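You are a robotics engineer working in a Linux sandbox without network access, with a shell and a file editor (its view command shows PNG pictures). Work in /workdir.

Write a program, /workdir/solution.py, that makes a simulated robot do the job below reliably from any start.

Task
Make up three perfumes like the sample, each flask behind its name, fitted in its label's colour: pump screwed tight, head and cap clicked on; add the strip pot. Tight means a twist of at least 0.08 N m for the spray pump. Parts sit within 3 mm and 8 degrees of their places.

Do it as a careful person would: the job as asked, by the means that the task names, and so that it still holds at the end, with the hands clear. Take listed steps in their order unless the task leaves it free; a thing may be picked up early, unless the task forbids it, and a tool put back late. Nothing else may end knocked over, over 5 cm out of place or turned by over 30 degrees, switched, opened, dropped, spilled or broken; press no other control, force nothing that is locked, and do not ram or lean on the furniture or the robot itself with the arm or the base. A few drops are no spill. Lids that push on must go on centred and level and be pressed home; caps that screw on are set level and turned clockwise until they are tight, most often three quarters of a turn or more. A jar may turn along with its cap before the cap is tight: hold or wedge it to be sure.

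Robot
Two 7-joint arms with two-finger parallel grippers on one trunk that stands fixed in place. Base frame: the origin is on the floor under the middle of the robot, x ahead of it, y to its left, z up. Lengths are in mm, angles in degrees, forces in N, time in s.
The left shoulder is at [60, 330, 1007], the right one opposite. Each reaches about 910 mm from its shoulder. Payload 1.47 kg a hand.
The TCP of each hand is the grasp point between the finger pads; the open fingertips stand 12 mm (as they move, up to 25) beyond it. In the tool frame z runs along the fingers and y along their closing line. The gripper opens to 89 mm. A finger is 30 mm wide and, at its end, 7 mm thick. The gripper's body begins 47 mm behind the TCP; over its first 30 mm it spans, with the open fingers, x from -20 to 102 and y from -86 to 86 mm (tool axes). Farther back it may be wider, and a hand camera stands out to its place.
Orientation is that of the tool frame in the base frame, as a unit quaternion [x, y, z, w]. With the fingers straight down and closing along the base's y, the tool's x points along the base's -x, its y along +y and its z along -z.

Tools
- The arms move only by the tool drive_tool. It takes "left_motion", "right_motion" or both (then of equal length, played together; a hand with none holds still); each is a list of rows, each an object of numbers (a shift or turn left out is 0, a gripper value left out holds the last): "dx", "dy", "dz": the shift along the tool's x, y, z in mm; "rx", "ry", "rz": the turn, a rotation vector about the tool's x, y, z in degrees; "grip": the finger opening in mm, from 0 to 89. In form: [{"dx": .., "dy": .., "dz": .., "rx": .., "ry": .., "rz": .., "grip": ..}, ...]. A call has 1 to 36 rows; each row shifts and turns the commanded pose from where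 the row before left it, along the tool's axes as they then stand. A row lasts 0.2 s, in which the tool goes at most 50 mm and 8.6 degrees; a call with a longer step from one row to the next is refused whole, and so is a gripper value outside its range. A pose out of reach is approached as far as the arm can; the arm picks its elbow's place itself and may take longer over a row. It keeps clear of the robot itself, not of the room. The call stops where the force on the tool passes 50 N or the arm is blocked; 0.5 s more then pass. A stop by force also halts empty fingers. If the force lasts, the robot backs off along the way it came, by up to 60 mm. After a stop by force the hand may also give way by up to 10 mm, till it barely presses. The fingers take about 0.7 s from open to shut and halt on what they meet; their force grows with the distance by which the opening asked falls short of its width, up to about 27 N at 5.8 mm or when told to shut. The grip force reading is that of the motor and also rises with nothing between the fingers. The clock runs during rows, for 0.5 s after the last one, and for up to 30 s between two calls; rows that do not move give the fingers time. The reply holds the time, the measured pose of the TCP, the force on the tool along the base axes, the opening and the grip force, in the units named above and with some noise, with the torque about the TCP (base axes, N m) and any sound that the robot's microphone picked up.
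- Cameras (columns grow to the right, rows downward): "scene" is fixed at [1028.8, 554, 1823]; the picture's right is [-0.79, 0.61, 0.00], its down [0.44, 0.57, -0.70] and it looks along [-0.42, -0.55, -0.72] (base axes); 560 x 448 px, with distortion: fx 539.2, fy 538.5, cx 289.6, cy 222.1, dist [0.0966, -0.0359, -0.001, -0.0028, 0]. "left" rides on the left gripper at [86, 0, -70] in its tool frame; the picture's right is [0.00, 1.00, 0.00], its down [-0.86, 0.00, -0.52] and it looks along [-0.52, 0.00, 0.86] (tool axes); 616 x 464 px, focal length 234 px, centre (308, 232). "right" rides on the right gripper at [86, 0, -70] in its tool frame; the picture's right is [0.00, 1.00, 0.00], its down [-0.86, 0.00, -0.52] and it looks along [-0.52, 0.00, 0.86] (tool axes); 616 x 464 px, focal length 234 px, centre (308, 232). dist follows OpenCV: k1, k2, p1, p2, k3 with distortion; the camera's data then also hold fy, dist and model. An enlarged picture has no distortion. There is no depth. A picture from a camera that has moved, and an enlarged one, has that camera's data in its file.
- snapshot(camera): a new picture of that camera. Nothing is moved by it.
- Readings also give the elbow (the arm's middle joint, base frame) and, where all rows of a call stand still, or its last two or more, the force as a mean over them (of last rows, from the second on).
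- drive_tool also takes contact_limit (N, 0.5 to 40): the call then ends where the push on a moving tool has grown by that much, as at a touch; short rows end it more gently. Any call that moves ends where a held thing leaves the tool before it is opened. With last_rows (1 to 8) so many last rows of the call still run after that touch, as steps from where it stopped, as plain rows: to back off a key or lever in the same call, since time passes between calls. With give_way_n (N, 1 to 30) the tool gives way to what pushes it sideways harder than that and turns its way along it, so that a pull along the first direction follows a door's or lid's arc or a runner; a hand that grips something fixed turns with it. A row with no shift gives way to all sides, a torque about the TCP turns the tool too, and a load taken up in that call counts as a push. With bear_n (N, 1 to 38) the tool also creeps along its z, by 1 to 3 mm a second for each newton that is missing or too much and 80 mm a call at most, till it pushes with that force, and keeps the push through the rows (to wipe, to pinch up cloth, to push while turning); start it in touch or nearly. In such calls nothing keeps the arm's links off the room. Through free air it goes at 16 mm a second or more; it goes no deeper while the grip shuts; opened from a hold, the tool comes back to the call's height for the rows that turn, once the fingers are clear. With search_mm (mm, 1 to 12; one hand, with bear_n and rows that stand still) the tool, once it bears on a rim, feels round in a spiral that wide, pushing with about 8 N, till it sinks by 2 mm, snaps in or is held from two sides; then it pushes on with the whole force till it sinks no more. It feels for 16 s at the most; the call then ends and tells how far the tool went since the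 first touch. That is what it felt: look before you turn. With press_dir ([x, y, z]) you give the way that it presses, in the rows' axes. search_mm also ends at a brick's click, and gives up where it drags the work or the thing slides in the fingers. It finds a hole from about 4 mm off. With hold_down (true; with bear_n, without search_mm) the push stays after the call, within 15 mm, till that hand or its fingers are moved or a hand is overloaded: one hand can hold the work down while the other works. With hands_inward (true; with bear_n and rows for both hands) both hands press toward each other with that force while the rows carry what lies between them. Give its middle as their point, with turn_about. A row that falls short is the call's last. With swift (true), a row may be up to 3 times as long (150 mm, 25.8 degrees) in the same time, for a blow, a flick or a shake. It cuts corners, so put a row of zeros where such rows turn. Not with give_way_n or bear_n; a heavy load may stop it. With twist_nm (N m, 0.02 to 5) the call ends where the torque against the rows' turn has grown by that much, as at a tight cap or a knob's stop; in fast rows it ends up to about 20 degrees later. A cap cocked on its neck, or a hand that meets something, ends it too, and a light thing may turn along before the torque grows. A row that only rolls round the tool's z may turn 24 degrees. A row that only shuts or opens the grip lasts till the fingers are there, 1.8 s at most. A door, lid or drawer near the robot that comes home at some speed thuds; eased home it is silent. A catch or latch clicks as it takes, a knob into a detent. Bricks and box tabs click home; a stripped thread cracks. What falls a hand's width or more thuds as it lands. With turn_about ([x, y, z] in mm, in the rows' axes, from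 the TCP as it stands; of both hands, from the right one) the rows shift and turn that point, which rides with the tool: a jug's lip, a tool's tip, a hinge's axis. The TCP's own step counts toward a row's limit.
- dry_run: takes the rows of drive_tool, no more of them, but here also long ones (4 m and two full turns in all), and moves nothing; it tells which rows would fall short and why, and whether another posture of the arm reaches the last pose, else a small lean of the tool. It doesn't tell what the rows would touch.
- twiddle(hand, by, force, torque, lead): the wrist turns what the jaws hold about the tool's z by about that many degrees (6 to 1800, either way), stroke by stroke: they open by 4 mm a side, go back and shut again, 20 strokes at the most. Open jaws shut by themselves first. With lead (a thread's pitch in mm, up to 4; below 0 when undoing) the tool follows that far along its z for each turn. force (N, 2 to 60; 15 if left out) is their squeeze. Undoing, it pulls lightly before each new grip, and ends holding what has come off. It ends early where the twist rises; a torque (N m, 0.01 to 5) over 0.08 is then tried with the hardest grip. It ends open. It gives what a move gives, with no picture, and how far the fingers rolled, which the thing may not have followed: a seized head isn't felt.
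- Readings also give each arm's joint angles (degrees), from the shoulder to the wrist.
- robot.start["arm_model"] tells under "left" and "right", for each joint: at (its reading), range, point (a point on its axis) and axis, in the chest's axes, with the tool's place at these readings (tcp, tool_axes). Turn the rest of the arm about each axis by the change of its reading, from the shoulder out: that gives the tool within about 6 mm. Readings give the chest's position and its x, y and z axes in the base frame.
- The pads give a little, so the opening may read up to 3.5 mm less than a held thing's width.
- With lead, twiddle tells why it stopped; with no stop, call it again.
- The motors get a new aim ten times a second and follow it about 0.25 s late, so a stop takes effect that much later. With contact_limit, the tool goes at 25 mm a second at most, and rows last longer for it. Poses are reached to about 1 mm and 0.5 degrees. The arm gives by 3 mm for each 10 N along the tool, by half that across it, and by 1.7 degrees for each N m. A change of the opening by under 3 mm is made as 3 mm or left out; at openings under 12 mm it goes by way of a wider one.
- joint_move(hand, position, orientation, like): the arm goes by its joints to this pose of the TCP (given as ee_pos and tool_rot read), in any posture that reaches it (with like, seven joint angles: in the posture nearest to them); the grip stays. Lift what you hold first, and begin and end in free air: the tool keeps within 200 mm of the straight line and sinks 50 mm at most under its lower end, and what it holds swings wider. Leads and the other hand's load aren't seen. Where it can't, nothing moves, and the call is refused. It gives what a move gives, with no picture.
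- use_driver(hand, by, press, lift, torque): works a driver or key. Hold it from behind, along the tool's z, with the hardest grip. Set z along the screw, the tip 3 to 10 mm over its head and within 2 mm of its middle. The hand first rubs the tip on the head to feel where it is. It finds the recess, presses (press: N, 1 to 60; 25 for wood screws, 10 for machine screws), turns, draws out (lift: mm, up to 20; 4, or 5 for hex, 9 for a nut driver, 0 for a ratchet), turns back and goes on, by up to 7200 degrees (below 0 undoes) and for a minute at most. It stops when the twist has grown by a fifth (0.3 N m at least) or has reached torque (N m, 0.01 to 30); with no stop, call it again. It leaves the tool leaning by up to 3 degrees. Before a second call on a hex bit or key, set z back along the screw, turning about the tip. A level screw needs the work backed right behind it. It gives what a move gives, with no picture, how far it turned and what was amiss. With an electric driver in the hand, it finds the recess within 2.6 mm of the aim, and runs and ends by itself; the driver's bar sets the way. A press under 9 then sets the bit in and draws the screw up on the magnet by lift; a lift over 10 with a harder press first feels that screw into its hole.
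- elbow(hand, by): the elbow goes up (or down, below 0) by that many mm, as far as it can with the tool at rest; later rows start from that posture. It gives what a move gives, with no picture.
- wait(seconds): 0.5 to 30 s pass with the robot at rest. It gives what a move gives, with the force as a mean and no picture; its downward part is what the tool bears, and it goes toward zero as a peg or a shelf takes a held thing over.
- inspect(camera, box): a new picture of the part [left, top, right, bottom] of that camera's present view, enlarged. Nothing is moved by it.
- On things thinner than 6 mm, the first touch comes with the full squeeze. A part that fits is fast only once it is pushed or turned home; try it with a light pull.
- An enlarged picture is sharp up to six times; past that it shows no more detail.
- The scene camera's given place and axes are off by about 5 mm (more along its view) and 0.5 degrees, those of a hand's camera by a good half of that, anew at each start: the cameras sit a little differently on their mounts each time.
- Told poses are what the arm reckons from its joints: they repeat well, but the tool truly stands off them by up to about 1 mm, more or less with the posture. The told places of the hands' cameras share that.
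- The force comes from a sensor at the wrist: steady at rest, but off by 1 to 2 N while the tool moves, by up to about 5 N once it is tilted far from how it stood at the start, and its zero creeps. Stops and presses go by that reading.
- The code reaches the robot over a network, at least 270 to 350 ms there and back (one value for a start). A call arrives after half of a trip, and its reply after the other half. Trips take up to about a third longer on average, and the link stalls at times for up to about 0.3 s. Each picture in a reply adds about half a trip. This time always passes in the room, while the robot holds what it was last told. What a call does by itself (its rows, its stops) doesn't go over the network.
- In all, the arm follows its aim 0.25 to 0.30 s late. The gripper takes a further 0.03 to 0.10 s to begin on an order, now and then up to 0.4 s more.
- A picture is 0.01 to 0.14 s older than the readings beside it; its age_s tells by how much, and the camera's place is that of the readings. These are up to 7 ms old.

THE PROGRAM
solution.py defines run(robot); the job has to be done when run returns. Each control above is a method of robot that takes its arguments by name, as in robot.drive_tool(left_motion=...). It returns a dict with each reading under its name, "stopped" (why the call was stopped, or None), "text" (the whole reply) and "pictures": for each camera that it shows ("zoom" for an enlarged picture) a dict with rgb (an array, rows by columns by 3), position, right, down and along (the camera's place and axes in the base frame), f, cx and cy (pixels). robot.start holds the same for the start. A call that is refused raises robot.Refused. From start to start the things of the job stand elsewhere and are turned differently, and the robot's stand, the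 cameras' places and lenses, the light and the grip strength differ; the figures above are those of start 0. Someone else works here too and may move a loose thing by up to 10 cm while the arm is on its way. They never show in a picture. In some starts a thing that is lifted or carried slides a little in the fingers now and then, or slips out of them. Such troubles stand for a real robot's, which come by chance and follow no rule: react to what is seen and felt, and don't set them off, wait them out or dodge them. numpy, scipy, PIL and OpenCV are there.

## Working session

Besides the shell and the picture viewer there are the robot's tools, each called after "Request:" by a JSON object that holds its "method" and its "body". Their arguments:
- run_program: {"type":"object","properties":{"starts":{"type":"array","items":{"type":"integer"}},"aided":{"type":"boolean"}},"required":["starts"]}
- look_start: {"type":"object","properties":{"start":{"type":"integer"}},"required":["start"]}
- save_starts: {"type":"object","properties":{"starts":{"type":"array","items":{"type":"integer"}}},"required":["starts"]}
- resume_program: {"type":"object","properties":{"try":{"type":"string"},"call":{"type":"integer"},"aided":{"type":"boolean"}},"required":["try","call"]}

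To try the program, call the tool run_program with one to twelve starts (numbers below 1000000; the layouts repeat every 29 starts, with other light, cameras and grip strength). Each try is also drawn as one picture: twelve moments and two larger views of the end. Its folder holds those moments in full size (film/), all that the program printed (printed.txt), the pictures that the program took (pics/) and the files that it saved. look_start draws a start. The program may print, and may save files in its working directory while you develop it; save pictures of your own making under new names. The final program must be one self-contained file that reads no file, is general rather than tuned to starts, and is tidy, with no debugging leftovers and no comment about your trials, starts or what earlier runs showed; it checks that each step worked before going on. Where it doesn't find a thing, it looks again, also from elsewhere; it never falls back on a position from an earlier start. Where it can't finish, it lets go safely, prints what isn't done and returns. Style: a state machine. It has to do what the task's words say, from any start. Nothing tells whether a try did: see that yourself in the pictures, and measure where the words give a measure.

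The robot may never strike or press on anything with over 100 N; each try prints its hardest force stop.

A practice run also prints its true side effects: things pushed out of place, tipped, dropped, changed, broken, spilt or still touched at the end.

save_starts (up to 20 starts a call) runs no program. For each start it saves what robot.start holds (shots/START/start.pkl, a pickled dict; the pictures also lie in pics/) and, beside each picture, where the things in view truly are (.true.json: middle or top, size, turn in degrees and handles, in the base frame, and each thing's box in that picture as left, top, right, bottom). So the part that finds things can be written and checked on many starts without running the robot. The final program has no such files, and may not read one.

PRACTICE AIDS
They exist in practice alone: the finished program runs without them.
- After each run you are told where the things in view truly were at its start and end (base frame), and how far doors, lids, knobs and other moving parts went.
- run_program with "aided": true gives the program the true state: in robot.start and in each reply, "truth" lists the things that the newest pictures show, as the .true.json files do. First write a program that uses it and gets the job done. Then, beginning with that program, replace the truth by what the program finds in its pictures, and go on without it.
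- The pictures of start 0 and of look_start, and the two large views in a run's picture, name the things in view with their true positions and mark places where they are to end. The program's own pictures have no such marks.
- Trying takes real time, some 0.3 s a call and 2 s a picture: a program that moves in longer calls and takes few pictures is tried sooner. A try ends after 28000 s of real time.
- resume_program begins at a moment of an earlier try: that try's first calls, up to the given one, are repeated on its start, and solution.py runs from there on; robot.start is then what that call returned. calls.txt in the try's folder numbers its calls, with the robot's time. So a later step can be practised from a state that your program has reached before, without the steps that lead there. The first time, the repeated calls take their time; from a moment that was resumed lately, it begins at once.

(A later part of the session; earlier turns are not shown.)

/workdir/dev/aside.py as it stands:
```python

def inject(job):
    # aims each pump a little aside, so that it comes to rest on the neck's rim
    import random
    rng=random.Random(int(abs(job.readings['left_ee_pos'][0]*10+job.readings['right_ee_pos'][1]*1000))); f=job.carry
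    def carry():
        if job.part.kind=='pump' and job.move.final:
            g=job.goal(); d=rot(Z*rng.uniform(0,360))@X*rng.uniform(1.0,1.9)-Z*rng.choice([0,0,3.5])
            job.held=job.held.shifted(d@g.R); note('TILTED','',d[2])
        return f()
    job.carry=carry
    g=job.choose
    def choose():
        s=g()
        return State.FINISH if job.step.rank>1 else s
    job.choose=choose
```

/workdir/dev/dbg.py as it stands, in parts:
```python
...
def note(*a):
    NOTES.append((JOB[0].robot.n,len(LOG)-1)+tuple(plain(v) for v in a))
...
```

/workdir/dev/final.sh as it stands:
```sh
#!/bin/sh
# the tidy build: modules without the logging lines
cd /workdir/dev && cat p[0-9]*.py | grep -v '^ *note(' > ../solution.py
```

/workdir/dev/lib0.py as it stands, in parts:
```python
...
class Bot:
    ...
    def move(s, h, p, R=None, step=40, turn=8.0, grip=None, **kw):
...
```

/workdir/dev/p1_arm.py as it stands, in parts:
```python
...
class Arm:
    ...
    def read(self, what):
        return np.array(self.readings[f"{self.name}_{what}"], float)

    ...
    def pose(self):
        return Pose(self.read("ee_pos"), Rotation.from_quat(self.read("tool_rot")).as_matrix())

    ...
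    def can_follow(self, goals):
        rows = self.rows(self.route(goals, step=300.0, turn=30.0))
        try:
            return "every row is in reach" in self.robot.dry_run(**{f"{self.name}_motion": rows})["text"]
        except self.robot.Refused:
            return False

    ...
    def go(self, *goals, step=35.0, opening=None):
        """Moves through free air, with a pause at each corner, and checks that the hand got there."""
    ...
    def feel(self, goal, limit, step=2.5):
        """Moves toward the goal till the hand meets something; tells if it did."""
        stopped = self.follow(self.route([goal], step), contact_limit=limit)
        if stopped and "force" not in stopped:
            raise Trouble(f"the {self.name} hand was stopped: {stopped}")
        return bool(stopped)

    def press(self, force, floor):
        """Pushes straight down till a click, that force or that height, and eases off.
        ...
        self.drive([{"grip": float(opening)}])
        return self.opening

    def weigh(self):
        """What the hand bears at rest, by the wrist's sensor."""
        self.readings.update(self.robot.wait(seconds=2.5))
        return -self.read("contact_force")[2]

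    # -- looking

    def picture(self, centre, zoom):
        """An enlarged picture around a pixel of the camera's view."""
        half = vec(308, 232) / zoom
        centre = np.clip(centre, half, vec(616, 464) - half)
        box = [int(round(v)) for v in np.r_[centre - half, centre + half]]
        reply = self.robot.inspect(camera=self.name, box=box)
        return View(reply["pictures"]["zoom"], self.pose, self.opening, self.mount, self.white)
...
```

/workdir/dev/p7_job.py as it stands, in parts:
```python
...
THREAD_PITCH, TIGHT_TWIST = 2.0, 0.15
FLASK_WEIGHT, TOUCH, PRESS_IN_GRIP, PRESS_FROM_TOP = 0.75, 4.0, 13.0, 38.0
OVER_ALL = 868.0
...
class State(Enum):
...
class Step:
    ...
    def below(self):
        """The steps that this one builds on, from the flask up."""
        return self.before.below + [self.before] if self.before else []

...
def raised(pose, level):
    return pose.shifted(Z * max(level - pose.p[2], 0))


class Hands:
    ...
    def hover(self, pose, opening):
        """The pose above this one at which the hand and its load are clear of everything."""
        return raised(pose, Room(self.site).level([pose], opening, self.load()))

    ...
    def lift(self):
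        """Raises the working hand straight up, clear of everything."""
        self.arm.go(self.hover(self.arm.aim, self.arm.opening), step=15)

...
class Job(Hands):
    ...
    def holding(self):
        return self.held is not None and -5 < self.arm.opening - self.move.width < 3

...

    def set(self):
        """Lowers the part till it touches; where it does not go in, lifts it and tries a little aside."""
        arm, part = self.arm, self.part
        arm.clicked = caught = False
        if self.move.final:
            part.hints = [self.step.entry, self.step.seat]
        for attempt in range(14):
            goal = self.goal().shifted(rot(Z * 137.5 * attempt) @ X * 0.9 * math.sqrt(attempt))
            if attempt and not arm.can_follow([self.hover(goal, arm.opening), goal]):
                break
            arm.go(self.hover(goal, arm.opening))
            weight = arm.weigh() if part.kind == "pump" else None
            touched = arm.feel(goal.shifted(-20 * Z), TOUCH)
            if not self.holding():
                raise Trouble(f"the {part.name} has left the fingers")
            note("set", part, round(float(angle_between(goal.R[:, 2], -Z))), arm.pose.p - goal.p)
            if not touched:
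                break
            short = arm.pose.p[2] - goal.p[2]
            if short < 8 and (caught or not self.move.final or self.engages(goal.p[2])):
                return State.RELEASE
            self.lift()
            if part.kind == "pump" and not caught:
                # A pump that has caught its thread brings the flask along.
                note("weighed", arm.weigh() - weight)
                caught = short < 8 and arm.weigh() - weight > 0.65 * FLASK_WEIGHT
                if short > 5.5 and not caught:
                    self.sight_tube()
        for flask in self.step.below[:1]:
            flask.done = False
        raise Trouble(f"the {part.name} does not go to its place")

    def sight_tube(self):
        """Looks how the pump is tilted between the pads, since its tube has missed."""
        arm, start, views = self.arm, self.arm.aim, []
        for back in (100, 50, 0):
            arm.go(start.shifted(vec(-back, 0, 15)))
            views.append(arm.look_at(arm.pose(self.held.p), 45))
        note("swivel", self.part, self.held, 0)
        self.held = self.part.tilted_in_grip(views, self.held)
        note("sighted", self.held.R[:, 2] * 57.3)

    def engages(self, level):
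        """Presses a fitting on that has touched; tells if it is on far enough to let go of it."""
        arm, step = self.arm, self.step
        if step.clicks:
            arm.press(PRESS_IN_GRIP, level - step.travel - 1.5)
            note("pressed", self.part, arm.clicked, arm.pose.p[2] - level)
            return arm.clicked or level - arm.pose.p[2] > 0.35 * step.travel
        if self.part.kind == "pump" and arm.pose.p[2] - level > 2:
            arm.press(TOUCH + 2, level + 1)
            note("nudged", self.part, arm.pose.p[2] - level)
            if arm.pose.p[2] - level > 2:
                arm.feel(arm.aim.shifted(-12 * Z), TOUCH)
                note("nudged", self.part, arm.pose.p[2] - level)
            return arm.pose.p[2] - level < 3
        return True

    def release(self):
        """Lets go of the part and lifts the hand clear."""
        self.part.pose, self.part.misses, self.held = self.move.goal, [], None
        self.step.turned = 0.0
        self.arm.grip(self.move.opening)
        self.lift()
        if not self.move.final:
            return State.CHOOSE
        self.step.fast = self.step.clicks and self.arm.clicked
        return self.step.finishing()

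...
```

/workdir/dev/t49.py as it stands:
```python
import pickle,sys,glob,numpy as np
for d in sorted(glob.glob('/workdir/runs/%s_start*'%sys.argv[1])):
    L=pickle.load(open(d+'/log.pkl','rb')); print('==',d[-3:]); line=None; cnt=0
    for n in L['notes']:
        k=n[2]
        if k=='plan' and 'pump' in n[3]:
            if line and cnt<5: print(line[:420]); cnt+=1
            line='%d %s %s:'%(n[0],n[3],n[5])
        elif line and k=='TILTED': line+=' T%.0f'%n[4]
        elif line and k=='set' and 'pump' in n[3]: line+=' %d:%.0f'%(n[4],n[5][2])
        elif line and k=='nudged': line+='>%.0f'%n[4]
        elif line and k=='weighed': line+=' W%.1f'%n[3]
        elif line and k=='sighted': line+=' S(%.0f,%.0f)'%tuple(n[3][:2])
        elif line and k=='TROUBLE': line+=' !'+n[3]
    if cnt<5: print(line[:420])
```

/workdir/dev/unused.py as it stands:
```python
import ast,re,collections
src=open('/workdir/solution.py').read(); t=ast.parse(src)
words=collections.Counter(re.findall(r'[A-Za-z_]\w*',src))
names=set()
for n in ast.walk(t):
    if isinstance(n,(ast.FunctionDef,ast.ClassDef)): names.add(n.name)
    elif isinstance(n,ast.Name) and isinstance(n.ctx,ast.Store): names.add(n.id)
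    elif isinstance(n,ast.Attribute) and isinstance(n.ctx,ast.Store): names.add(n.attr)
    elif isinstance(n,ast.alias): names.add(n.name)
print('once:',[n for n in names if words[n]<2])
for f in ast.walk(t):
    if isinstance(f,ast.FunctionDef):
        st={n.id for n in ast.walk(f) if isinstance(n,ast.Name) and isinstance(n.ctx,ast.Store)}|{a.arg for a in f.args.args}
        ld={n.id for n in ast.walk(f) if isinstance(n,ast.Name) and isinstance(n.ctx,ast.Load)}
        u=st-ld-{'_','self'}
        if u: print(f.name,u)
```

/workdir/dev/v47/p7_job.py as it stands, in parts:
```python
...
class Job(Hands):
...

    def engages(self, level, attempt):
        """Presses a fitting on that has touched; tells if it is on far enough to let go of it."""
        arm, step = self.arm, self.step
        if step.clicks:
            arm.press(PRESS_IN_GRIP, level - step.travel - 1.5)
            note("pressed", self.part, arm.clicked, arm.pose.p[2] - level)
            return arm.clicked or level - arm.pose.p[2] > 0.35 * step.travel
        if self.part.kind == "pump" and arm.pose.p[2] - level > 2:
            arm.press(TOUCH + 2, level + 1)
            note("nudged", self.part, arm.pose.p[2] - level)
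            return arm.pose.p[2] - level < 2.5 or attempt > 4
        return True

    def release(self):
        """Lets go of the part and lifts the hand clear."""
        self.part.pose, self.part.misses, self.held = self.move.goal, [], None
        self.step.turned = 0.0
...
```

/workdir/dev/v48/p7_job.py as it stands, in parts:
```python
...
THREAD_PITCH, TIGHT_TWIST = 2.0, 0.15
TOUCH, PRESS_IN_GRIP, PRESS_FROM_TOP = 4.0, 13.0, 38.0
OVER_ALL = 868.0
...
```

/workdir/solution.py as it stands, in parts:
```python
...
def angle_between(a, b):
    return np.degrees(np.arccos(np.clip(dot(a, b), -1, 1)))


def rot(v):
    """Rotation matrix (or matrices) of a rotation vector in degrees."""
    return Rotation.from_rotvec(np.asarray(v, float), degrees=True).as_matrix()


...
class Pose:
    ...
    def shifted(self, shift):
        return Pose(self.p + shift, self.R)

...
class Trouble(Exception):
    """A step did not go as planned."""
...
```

```bash
cd /workdir/dev; mkdir -p v50; cp p[0-9]*.py v50/; python3 - <<'E'
import re
s=open('p7_job.py').read()
a=s.index('    def set(self):'); b=s.index('    def sight_tube(self):')
s=s[:a]+'''    def set(self):
        """Lowers the part till it touches; where it does not go in, tries again a little aside.

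        A pump that has reached the neck stays there meanwhile: its thread may catch and bring the flask along.
        """
        arm, part = self.arm, self.part
        arm.clicked = at_neck = False
        if self.move.final:
            part.hints = [self.step.entry, self.step.seat]
        for attempt in range(14):
            goal = self.goal().shifted(rot(Z * 137.5 * attempt) @ X * 0.9 * math.sqrt(attempt))
            over = raised(goal, arm.aim.p[2] + 1) if at_neck else self.hover(goal, arm.opening)
            if attempt and not arm.can_follow([over, goal]):
                break
            arm.go(over)
            touched = arm.feel(goal.shifted(-20 * Z), TOUCH)
            if not self.holding():
                raise Trouble(f"the {part.name} has left the fingers")
            note("set", part, round(float(angle_between(goal.R[:, 2], -Z))), arm.pose.p - goal.p)
            if not touched:
                break
            near = arm.pose.p[2] - goal.p[2] < 8
            if near and (not self.move.final or self.engages(goal.p[2], attempt)):
                return State.RELEASE
            at_neck = near and part.kind == "pump"
            if not at_neck:
                self.lift()
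                if part.kind == "pump":
                    self.sight_tube()
        for flask in self.step.below[:1]:
            flask.done = False
        raise Trouble(f"the {part.name} does not go to its place")

'''+s[b:]
a=s.index('    def engages(self'); b=s.index('    def release(self):')
s=s[:a]+'''    def engages(self, level, attempt):
        """Presses a fitting on that has touched; tells if it is on far enough to let go of it."""
        arm, step = self.arm, self.step
        if step.clicks:
            arm.press(PRESS_IN_GRIP, level - step.travel - 1.5)
            note("pressed", self.part, arm.clicked, arm.pose.p[2] - level)
            return arm.clicked or level - arm.pose.p[2] > 0.35 * step.travel
        if self.part.kind != "pump":
            return True
        for _ in range(2):
            if arm.pose.p[2] - level > 2:
                arm.press(TOUCH + 2, level + 1)
                note("nudged", self.part, arm.pose.p[2] - level)
        return arm.pose.p[2] - level < (3 if attempt < 8 else 5.5)

'''+s[b:]
s=s.replace("FLASK_WEIGHT, TOUCH, PRESS_IN_GRIP, PRESS_FROM_TOP = 0.75, 4.0, 13.0, 38.0","TOUCH, PRESS_IN_GRIP, PRESS_FROM_TOP = 4.0, 13.0, 38.0")
open('p7_job.py','w').write(s)
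s=open('p1_arm.py').read()
a=s.index('    def weigh(self):'); b=s.index('    # -- looking')
s=s[:a]+s[b:]
open('p1_arm.py','w').write(s)
E
sed -i 's/rng.uniform(1.0,1.9)/rng.uniform(1.4,2.6)/' aside.py; ./build.sh dbg.py aside.py; grep -n "weigh" ../solution.py; grep -n "def tilted_in_grip" -A22 p4_things.py; grep -n "POCKET\|STAND" p3_stand.py | head
```

```text
162:    def tilted_in_grip(self, views, held):
163-        """The held part's pose in the tool frame, tilted as it shows in views against different ground."""
164-        view = views[0]
165-        own, white = (np.min([v.paints[paint] for v in views], 0) / 255 - 0.3 for paint in (self.paint, "white"))
166-        evidence = np.float32(np.dstack([own, 3 * white]) * (view.free > 0)[..., None])[::2, ::2]
167-        play = round(8 * view.scale(view.tool(held.p)))
168-
169-        def match(tilted):
170-            pose, drawn = view.tool @ tilted, np.zeros_like(view.free)
171-            for piece in sorted(self.shape.pieces, key=lambda piece: view.scale(pose(piece.corners.mean(0)))):
172-                fill_hull(drawn, view.project(pose(piece.corners)), 1 if piece.paint == "own" else 2)
173-            pattern = np.float32(drawn[play:-play:2, play:-play:2, None] == (1, 2))
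174-            return cv2.matchTemplate(evidence, pattern, cv2.TM_CCORR).max()
175-
176-        forward = unit(np.cross(Y, held.R[:, 2]))
177-        level = rot(forward * (90 - angle_between(Y, held.R[:, 2]))) @ held.R
178-        return max((Pose(held.p, rot(Y * pitch) @ rot(forward * side) @ level)
179-                    for pitch in range(-44, 45, 2) for side in range(-8, 9, 2)), key=match)
180-
181-    def base_likeness(self, views, pose, end):
182-        """How much an end looks like the lower one; one that is out of sight gets a middling value.
183-
184-        The lower end of a head or a cap is hollow and looks uneven; that of a flask has no neck.
4:TABLE_Z, BOARD_Z, STAND_Z, RACK_Z = 760.0, 768.0, 790.0, 815.0
5:STAND, STAND_SIZE = vec(-23, 0, STAND_Z - BOARD_Z), (86.2, 260.2)
6:POCKETS = [vec(12, y, 0) for y in (92, 26, -40)]
7:POCKET_SIZE, POCKET_DEPTH = (27.0, 39.2), 14.0
9:POT_POCKET, POT_POCKET_RADIUS = vec(12, -102, 0), 15.6
36:STAND_EDGES = joined([rectangle(np.zeros(3), STAND_SIZE, 24), circle(POT_POCKET, POT_POCKET_RADIUS)]
37:                     + [rectangle(p, POCKET_SIZE) for p in POCKETS]
38:                     + [rectangle(vec(PLATE_X, p[1], 0), PLATE_SIZE) for p in POCKETS])
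82:    pattern = within((0, 0), STAND_SIZE) & (np.hypot(x - POT_POCKET[0], y - POT_POCKET[1]) > POT_POCKET_RADIUS)
83:    for p in POCKETS:
```

Request:
{"method": "run_program", "body": {"starts": [267,265,238,236,262,260,209,207], "aided": true}}

```text
start 267: the program ran to its end; ended at 716 s after 344 calls; force stops 0; side effects: none; picture: runs/046_start267/film.png
truly, at the start (base frame, mm): iris flask middle [616.0, 140.0, 799.0], turned -75.0 degrees; cedar flask middle [686.0, 140.0, 799.0], turned -110.0 degrees; rose flask middle [546.0, 140.0, 799.0], turned -82.0 degrees; strip pot middle [516.0, -346.0, 809.0], turned 78.0 degrees; spray pump middle [683.0, -240.0, 805.0], turned -90.0 degrees; spray head middle [537.0, -305.0, 774.0], turned -90.0 degrees; flask cap middle [686.0, 218.0, 786.0], turned -90.0 degrees; spray pump middle [535.0, -267.0, 779.0], turned 84.0 degrees; spray head middle [587.0, -305.0, 774.0], turned -90.0 degrees; flask cap middle [616.0, 218.0, 786.0], turned -90.0 degrees; spray pump middle [631.0, -265.0, 779.0], turned 140.0 degrees; spray head middle [637.0, -305.0, 774.0], turned -90.0 degrees; flask cap middle [546.0, 218.0, 786.0], turned -90.0 degrees; perfume stand middle [592.0, -50.0, 779.0], turned -90.0 degrees; craft board middle [615.0, -50.0, 787.0], turned -90.0 degrees; sample spray middle [702.0, -18.0, 818.0], turned -90.0 degrees
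truly, at the end (base frame, mm): iris flask middle [605.0, 41.0, 807.0], turned -89.0 degrees; cedar flask middle [605.0, -25.0, 807.0], turned -88.0 degrees; rose flask middle [605.0, -90.0, 807.0], turned -88.0 degrees; strip pot middle [516.0, -346.0, 809.0], turned 78.0 degrees; spray pump middle [605.0, 41.0, 819.0], turned -28.0 degrees; spray head middle [537.0, -305.0, 774.0], turned -90.0 degrees; flask cap middle [686.0, 218.0, 786.0], turned -90.0 degrees; spray pump middle [605.0, -25.0, 819.0], turned -160.0 degrees; spray head middle [587.0, -305.0, 774.0], turned -90.0 degrees; flask cap middle [616.0, 218.0, 786.0], turned -90.0 degrees; spray pump middle [605.0, -90.0, 819.0], turned 170.0 degrees; spray head middle [637.0, -305.0, 774.0], turned -90.0 degrees; flask cap middle [546.0, 218.0, 786.0], turned -90.0 degrees
truly, parts that move: palette lid turns from 0 (shut) to 115 (open) degrees: -0 at the start, -0 to -0 on the way, -0 at the end; right bench drawer slides from 0 (shut) to 280 (open) mm: 0 at the start, 0 to 0 on the way, 0 at the end
not done: gold head, gold cap, black head, black cap, red head, red cap, strip pot
calls 344 t 715.5 cpu 53

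start 265: the program ran to its end; ended at 688 s after 321 calls; force stops 0; side effects: none; picture: runs/046_start265/film.png
truly, at the start (base frame, mm): iris flask middle [616.0, 140.0, 799.0], turned -75.0 degrees; cedar flask middle [670.0, 139.0, 799.0], turned 11.0 degrees; rose flask middle [563.0, 155.0, 799.0], turned 173.0 degrees; strip pot middle [708.0, -367.0, 809.0], turned 46.0 degrees; spray pump middle [683.0, -240.0, 805.0], turned -90.0 degrees; spray head middle [540.0, -317.0, 774.0], turned -15.0 degrees; flask cap middle [686.0, 218.0, 786.0], turned -90.0 degrees; spray pump middle [547.0, -240.0, 805.0], turned -90.0 degrees; spray head middle [587.0, -305.0, 774.0], turned -90.0 degrees; flask cap middle [630.0, 223.0, 782.0], turned 46.0 degrees; spray pump middle [629.0, -271.0, 779.0], turned 133.0 degrees; spray head middle [637.0, -305.0, 774.0], turned -90.0 degrees; flask cap middle [546.0, 218.0, 786.0], turned -90.0 degrees; perfume stand middle [592.0, -50.0, 779.0], turned -90.0 degrees; craft board middle [615.0, -50.0, 787.0], turned -90.0 degrees; sample spray middle [702.0, -18.0, 818.0], turned -90.0 degrees
truly, at the end (base frame, mm): iris flask middle [605.0, 42.0, 807.0], turned -88.0 degrees; cedar flask middle [605.0, -24.0, 807.0], turned -88.0 degrees; rose flask middle [605.0, -90.0, 807.0], turned 92.0 degrees; strip pot middle [708.0, -367.0, 809.0], turned 46.0 degrees; spray pump middle [605.0, 42.0, 819.0], turned 6.0 degrees; spray head middle [540.0, -317.0, 774.0], turned -15.0 degrees; flask cap middle [686.0, 218.0, 786.0], turned -90.0 degrees; spray pump middle [605.0, -24.0, 819.0], turned -16.0 degrees; spray head middle [588.0, -305.0, 774.0], turned -90.0 degrees; flask cap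 middle [629.0, 225.0, 783.0], turned 126.0 degrees; spray pump middle [605.0, -90.0, 819.0], turned -163.0 degrees; spray head middle [638.0, -305.0, 774.0], turned -90.0 degrees; flask cap middle [546.0, 218.0, 786.0], turned -90.0 degrees
truly, parts that move: palette lid turns from 0 (shut) to 115 (open) degrees: -0 at the start, -0 to -0 on the way, -0 at the end
not done: gold head, gold cap, black head, black cap, red head, red cap, strip pot
calls 321 t 687.4 cpu 47

start 238: the program ran to its end; ended at 719 s after 349 calls; force stops 0; side effects: none; picture: runs/046_start238/film.png
truly, at the start (base frame, mm): iris flask middle [616.0, 140.0, 799.0], turned -75.0 degrees; cedar flask middle [686.0, 140.0, 799.0], turned -110.0 degrees; rose flask middle [546.0, 140.0, 799.0], turned -82.0 degrees; strip pot middle [516.0, -346.0, 809.0], turned 78.0 degrees; spray pump middle [683.0, -240.0, 805.0], turned -90.0 degrees; spray head middle [537.0, -305.0, 774.0], turned -90.0 degrees; flask cap middle [686.0, 218.0, 786.0], turned -90.0 degrees; spray pump middle [535.0, -267.0, 779.0], turned 84.0 degrees; spray head middle [587.0, -305.0, 774.0], turned -90.0 degrees; flask cap middle [616.0, 218.0, 786.0], turned -90.0 degrees; spray pump middle [631.0, -265.0, 779.0], turned 140.0 degrees; spray head middle [637.0, -305.0, 774.0], turned -90.0 degrees; flask cap middle [546.0, 218.0, 786.0], turned -90.0 degrees; perfume stand middle [592.0, -50.0, 779.0], turned -90.0 degrees; craft board middle [615.0, -50.0, 787.0], turned -90.0 degrees; sample spray middle [702.0, -18.0, 818.0], turned -90.0 degrees
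truly, at the end (base frame, mm): iris flask middle [604.0, 42.0, 807.0], turned -88.0 degrees; cedar flask middle [604.0, -24.0, 807.0], turned -88.0 degrees; rose flask middle [604.0, -90.0, 807.0], turned -88.0 degrees; strip pot middle [515.0, -346.0, 809.0], turned 78.0 degrees; spray pump middle [604.0, 42.0, 819.0], turned -106.0 degrees; spray head middle [537.0, -305.0, 774.0], turned -90.0 degrees; flask cap middle [685.0, 218.0, 786.0], turned -90.0 degrees; spray pump middle [604.0, -24.0, 819.0], turned -161.0 degrees; spray head middle [587.0, -305.0, 774.0], turned -90.0 degrees; flask cap middle [615.0, 218.0, 786.0], turned -90.0 degrees; spray pump middle [604.0, -90.0, 819.0], turned 171.0 degrees; spray head middle [637.0, -305.0, 774.0], turned -90.0 degrees; flask cap middle [545.0, 218.0, 786.0], turned -90.0 degrees
truly, parts that move: palette lid turns from 0 (shut) to 115 (open) degrees: -0 at the start, -0 to -0 on the way, -0 at the end; right bench drawer slides from 0 (shut) to 280 (open) mm: 0 at the start, 0 to 0 on the way, 0 at the end
not done: gold head, gold cap, black head, black cap, red head, red cap, strip pot
calls 349 t 718.8 cpu 55

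start 236: the program ran to its end; ended at 738 s after 343 calls; force stops 0; side effects: none; picture: runs/046_start236/film.png
truly, at the start (base frame, mm): iris flask middle [615.0, 140.0, 799.0], turned -75.0 degrees; cedar flask middle [670.0, 139.0, 799.0], turned 11.0 degrees; rose flask middle [563.0, 155.0, 799.0], turned 173.0 degrees; strip pot middle [708.0, -367.0, 809.0], turned 46.0 degrees; spray pump middle [684.0, -240.0, 805.0], turned -90.0 degrees; spray head middle [540.0, -317.0, 774.0], turned -15.0 degrees; flask cap middle [686.0, 218.0, 786.0], turned -90.0 degrees; spray pump middle [548.0, -240.0, 805.0], turned -90.0 degrees; spray head middle [588.0, -305.0, 774.0], turned -90.0 degrees; flask cap middle [630.0, 223.0, 782.0], turned 46.0 degrees; spray pump middle [629.0, -271.0, 779.0], turned 133.0 degrees; spray head middle [638.0, -305.0, 774.0], turned -90.0 degrees; flask cap middle [546.0, 218.0, 786.0], turned -90.0 degrees; nail polish cap middle [760.0, 361.0, 799.0], turned -88.0 degrees; nail polish cap middle [762.0, 407.0, 799.0], turned -102.0 degrees; tool pot middle [795.0, 310.0, 810.0], turned -90.0 degrees
truly, at the end (base frame, mm): iris flask middle [604.0, 42.0, 807.0], turned -88.0 degrees; cedar flask middle [604.0, -24.0, 807.0], turned -88.0 degrees; rose flask middle [604.0, -90.0, 807.0], turned 92.0 degrees; strip pot middle [708.0, -367.0, 809.0], turned 46.0 degrees; spray pump middle [604.0, 42.0, 819.0], turned -83.0 degrees; spray head middle [540.0, -317.0, 774.0], turned -15.0 degrees; flask cap middle [685.0, 218.0, 786.0], turned -90.0 degrees; spray pump middle [604.0, -24.0, 819.0], turned -46.0 degrees; spray head middle [587.0, -305.0, 774.0], turned -90.0 degrees; flask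 cap middle [629.0, 226.0, 783.0], turned 126.0 degrees; spray pump middle [604.0, -90.0, 819.0], turned -160.0 degrees; spray head middle [637.0, -305.0, 774.0], turned -90.0 degrees; flask cap middle [545.0, 218.0, 786.0], turned -90.0 degrees
truly, parts that move: palette lid turns from 0 (shut) to 115 (open) degrees: -0 at the start, -0 to -0 on the way, -0 at the end; right bench drawer slides from 0 (shut) to 280 (open) mm: 0 at the start, 0 to 0 on the way, 0 at the end
not done: gold head, gold cap, black head, black cap, red head, red cap, strip pot
calls 343 t 737.8 cpu 50

start 262: the program ran to its end; ended at 710 s after 328 calls; force stops 0; side effects: none; picture: runs/046_start262/film.png
truly, at the start (base frame, mm): iris flask middle [648.0, 195.0, 799.0], turned 26.0 degrees; cedar flask middle [736.0, 190.0, 799.0], turned -110.0 degrees; rose flask middle [596.0, 190.0, 799.0], turned -82.0 degrees; strip pot middle [650.0, -304.0, 809.0], turned -115.0 degrees; spray pump middle [733.0, -190.0, 805.0], turned -90.0 degrees; spray head middle [587.0, -255.0, 774.0], turned -90.0 degrees; flask cap middle [736.0, 268.0, 786.0], turned -90.0 degrees; spray pump middle [611.0, -163.0, 779.0], turned 46.0 degrees; spray head middle [653.0, -241.0, 774.0], turned 77.0 degrees; flask cap middle [666.0, 268.0, 786.0], turned -90.0 degrees; spray pump middle [665.0, -190.0, 805.0], turned -90.0 degrees; spray head middle [687.0, -255.0, 774.0], turned -90.0 degrees; flask cap middle [605.0, 256.0, 782.0], turned 95.0 degrees; wiping sponge middle [850.0, -590.0, 775.0]; perfume stand middle [642.0, 0.0, 779.0], turned -90.0 degrees
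truly, at the end (base frame, mm): iris flask middle [654.0, 92.0, 807.0], turned 92.0 degrees; cedar flask middle [654.0, 26.0, 807.0], turned -88.0 degrees; rose flask middle [654.0, -40.0, 807.0], turned -88.0 degrees; strip pot middle [650.0, -304.0, 809.0], turned -115.0 degrees; spray pump middle [654.0, 92.0, 819.0], turned -103.0 degrees; spray head middle [587.0, -255.0, 774.0], turned -90.0 degrees; flask cap middle [736.0, 268.0, 786.0], turned -90.0 degrees; spray pump middle [654.0, 26.0, 819.0], turned 169.0 degrees; spray head middle [653.0, -241.0, 774.0], turned 77.0 degrees; flask cap middle [666.0, 268.0, 786.0], turned -90.0 degrees; spray pump middle [654.0, -40.0, 819.0], turned 4.0 degrees; spray head middle [687.0, -255.0, 774.0], turned -90.0 degrees; flask cap middle [603.0, 258.0, 783.0], turned 147.0 degrees
truly, parts that move: palette lid turns from 0 (shut) to 115 (open) degrees: -0 at the start, -0 to -0 on the way, -0 at the end; right bench drawer slides from 0 (shut) to 280 (open) mm: 0 at the start, 0 to 0 on the way, 0 at the end
not done: gold head, gold cap, black head, black cap, red head, red cap, strip pot
calls 328 t 710.1 cpu 47

start 260: the program ran to its end; ended at 674 s after 326 calls; force stops 0; side effects: none; picture: runs/046_start260/film.png
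truly, at the start (base frame, mm): iris flask middle [616.0, 240.0, 799.0], turned -75.0 degrees; cedar flask middle [686.0, 240.0, 799.0], turned -110.0 degrees; rose flask middle [546.0, 240.0, 799.0], turned -82.0 degrees; strip pot middle [729.0, -361.0, 801.0], turned 13.0 degrees; spray pump middle [683.0, -140.0, 805.0], turned -90.0 degrees; spray head middle [537.0, -205.0, 774.0], turned -90.0 degrees; flask cap middle [697.0, 337.0, 782.0], turned 179.0 degrees; spray pump middle [547.0, -140.0, 805.0], turned -90.0 degrees; spray head middle [590.0, -214.0, 774.0], turned 111.0 degrees; flask cap middle [616.0, 318.0, 786.0], turned -90.0 degrees; spray pump middle [615.0, -140.0, 805.0], turned -90.0 degrees; spray head middle [637.0, -205.0, 774.0], turned -90.0 degrees; flask cap middle [546.0, 318.0, 786.0], turned -90.0 degrees; perfume stand middle [593.0, 50.0, 779.0], turned -90.0 degrees; craft board middle [615.0, 50.0, 787.0], turned -90.0 degrees; sample spray middle [703.0, 82.0, 818.0], turned -90.0 degrees
truly, at the end (base frame, mm): iris flask middle [604.0, 142.0, 807.0], turned -88.0 degrees; cedar flask middle [604.0, 75.0, 807.0], turned -88.0 degrees; rose flask middle [604.0, 10.0, 807.0], turned -88.0 degrees; strip pot middle [729.0, -361.0, 801.0], turned 13.0 degrees; spray pump middle [604.0, 142.0, 819.0], turned -73.0 degrees; spray head middle [537.0, -205.0, 774.0], turned -90.0 degrees; flask cap middle [697.0, 339.0, 783.0], turned 90.0 degrees; spray pump middle [604.0, 75.0, 819.0], turned 178.0 degrees; spray head middle [589.0, -214.0, 774.0], turned 111.0 degrees; flask cap middle [616.0, 318.0, 786.0], turned -90.0 degrees; spray pump middle [604.0, 10.0, 819.0], turned 166.0 degrees; spray head middle [637.0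, -205.0, 774.0], turned -90.0 degrees; flask cap middle [546.0, 318.0, 786.0], turned -90.0 degrees
truly, parts that move: palette lid turns from 0 (shut) to 115 (open) degrees: -0 at the start, -0 to -0 on the way, -0 at the end; right bench drawer slides from 0 (shut) to 280 (open) mm: 0 at the start, 0 to 0 on the way, 0 at the end
not done: gold head, gold cap, black head, black cap, red head, red cap, strip pot
calls 326 t 673.8 cpu 41

start 209: the program ran to its end; ended at 702 s after 336 calls; force stops 0; side effects: none; picture: runs/046_start209/film.png
truly, at the start (base frame, mm): iris flask middle [616.0, 140.0, 799.0], turned -75.0 degrees; cedar flask middle [686.0, 140.0, 799.0], turned -110.0 degrees; rose flask middle [546.0, 140.0, 799.0], turned -82.0 degrees; strip pot middle [516.0, -346.0, 809.0], turned 78.0 degrees; spray pump middle [683.0, -240.0, 805.0], turned -90.0 degrees; spray head middle [537.0, -305.0, 774.0], turned -90.0 degrees; flask cap middle [686.0, 218.0, 786.0], turned -90.0 degrees; spray pump middle [535.0, -267.0, 779.0], turned 84.0 degrees; spray head middle [587.0, -305.0, 774.0], turned -90.0 degrees; flask cap middle [616.0, 218.0, 786.0], turned -90.0 degrees; spray pump middle [631.0, -265.0, 779.0], turned 140.0 degrees; spray head middle [637.0, -305.0, 774.0], turned -90.0 degrees; flask cap middle [546.0, 218.0, 786.0], turned -90.0 degrees; wiping sponge middle [800.0, -640.0, 775.0]; glass cleaner trigger middle [895.0, -650.0, 925.0], turned to -0.0 degrees (shut 0.0, open 22.0); colour swatch tile middle [805.0, -520.0, 764.0], turned -90.0 degrees
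truly, at the end (base frame, mm): iris flask middle [604.0, 41.0, 807.0], turned -90.0 degrees; cedar flask middle [604.0, -24.0, 807.0], turned -89.0 degrees; rose flask middle [605.0, -91.0, 807.0], turned -88.0 degrees; strip pot middle [516.0, -346.0, 809.0], turned 78.0 degrees; spray pump middle [604.0, 41.0, 819.0], turned -29.0 degrees; spray head middle [537.0, -305.0, 774.0], turned -90.0 degrees; flask cap middle [686.0, 218.0, 786.0], turned -90.0 degrees; spray pump middle [604.0, -24.0, 819.0], turned -162.0 degrees; spray head middle [587.0, -305.0, 774.0], turned -90.0 degrees; flask cap middle [616.0, 218.0, 786.0], turned -90.0 degrees; spray pump middle [605.0, -91.0, 819.0], turned 168.0 degrees; spray head middle [637.0, -305.0, 774.0], turned -90.0 degrees; flask cap middle [546.0, 218.0, 786.0], turned -90.0 degrees
truly, parts that move: glass cleaner trigger turns from 0 (shut) to 22 (open) degrees: -0 at the start, -0 to -0 on the way, -0 at the end; palette lid turns from 0 (shut) to 115 (open) degrees: -0 at the start, -0 to -0 on the way, -0 at the end; face brush head turns from 0 (shut) to 360 (open) degrees: 0 at the start, 0 to 0 on the way, 0 at the end; right bench drawer slides from 0 (shut) to 280 (open) mm: 0 at the start, 0 to 0 on the way, 0 at the end
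not done: gold head, gold cap, black head, black cap, red head, red cap, strip pot
calls 336 t 701.7 cpu 55

start 207: the program ran to its end; ended at 705 s after 328 calls; force stops 0; side effects: none; picture: runs/046_start207/film.png
truly, at the start (base frame, mm): iris flask middle [616.0, 140.0, 799.0], turned -75.0 degrees; cedar flask middle [670.0, 139.0, 799.0], turned 11.0 degrees; rose flask middle [563.0, 155.0, 799.0], turned 173.0 degrees; strip pot middle [708.0, -367.0, 809.0], turned 46.0 degrees; spray pump middle [683.0, -240.0, 805.0], turned -90.0 degrees; spray head middle [540.0, -317.0, 774.0], turned -15.0 degrees; flask cap middle [686.0, 218.0, 786.0], turned -90.0 degrees; spray pump middle [547.0, -240.0, 805.0], turned -90.0 degrees; spray head middle [587.0, -305.0, 774.0], turned -90.0 degrees; flask cap middle [630.0, 223.0, 782.0], turned 46.0 degrees; spray pump middle [629.0, -271.0, 779.0], turned 133.0 degrees; spray head middle [637.0, -305.0, 774.0], turned -90.0 degrees; flask cap middle [546.0, 218.0, 786.0], turned -90.0 degrees; perfume stand middle [592.0, -50.0, 779.0], turned -90.0 degrees; craft board middle [615.0, -50.0, 787.0], turned -90.0 degrees; sample spray middle [702.0, -18.0, 818.0], turned -90.0 degrees
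truly, at the end (base frame, mm): iris flask middle [604.0, 41.0, 807.0], turned -89.0 degrees; cedar flask middle [604.0, -25.0, 807.0], turned -88.0 degrees; rose flask middle [604.0, -91.0, 807.0], turned 92.0 degrees; strip pot middle [708.0, -367.0, 809.0], turned 46.0 degrees; spray pump middle [604.0, 41.0, 819.0], turned -58.0 degrees; spray head middle [540.0, -317.0, 774.0], turned -15.0 degrees; flask cap middle [686.0, 218.0, 786.0], turned -90.0 degrees; spray pump middle [604.0, -25.0, 819.0], turned -66.0 degrees; spray head middle [587.0, -305.0, 774.0], turned -90.0 degrees; flask cap middle [632.0, 221.0, 783.0], turned -54.0 degrees; spray pump middle [604.0, -91.0, 819.0], turned -160.0 degrees; spray head middle [637.0, -305.0, 774.0], turned -90.0 degrees; flask cap middle [546.0, 218.0, 786.0], turned -90.0 degrees
truly, parts that move: palette lid turns from 0 (shut) to 115 (open) degrees: -0 at the start, -0 to -0 on the way, -0 at the end
not done: gold head, gold cap, black head, black cap, red head, red cap, strip pot
calls 328 t 705.1 cpu 50
```

```bash
cd /workdir/dev; python3 t49.py 046 | grep -v REST | cut -c1-200; ./final.sh; python3 -m py_compile ../solution.py; python3 unused.py; awk 'length>120' ../solution.py | wc -l; wc ../solution.py
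```

```text
== 207
126 gold pump r3.5 0/-6>0/-4 w21: T0 0:0
186 black pump r3.4 0/-32>0/-29 w21: T0 0:5>0
270 red pump l7.1 9/-87>80/90 w21: T0 80:4>1
== 209
125 gold pump r3.5 0/6>0/40 w21: T-4 0:-3
222 red pump l8.3 9/130>80/90 w21: T-4 80:1
283 black pump l8.4 9/-8>80/86 w21: T-4 80:-3
== 236
126 gold pump r3.5 0/27>0/10 w21: T0 0:47 S(-0,-2) 2:-1
198 black pump r3.4 0/-52>0/-29 w21: T-4 0:-3
280 red pump l7.1 9/-8>80/90 w21: T0 80:6>1
== 238
129 gold pump r3.5 0/10>0/-34 w21: T0 0:5>4>1
230 red pump l8.1 9/133>80/90 w21: T0 80:1
293 black pump l8.4 9/-6>80/86 w21: T0 80:3>-1
== 260
142 gold pump r5.0 20/-36>20/-45 w21: T-4 20:-0
205 black pump r4.3 9/78>9/-39 w21: T0 10:4>-0
269 red pump r3.4 0/85>0/-32 w21: T-4 0:1
== 262
122 gold pump r5.0 20/7>20/-39 w21: T-4 20:-2
201 red pump r3.6 0/-44>0/33 w21: T0 0:5>0
270 black pump r8.3 9/6>80/-83 w21: T0 80:4>-0
== 265
123 gold pump r3.6 0/24>0/85 w21: T-4 0:1
183 black pump r3.4 0/-80>0/-29 w21: T-4 0:-4
264 red pump l7.1 9/-9>80/90 w21: T-4 80:2
== 267
122 gold pump r3.5 0/-9>0/25 w21: T0 0:0
219 red pump l8.1 9/133>80/90 w21: T-4 80:2>-1
284 black pump l8.4 9/-5>80/86 w21: T0 80:6>4>2
once: ['__matmul__', 'release', 'screw', 'numpy', 'survey', 'scan', 'choose', '__call__', 'carry', 'recover']
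0
 1923 11379 93835 ../solution.py
```

```bash
cd /workdir/dev; cp ../solution.py final_v51.txt; mkdir -p v51; cp p[0-9]*.py v51/; grep -c "note(" ../solution.py; md5sum ../solution.py
```

```text
0
82b84a4c93adfe155a9022c776716513  ../solution.py
```

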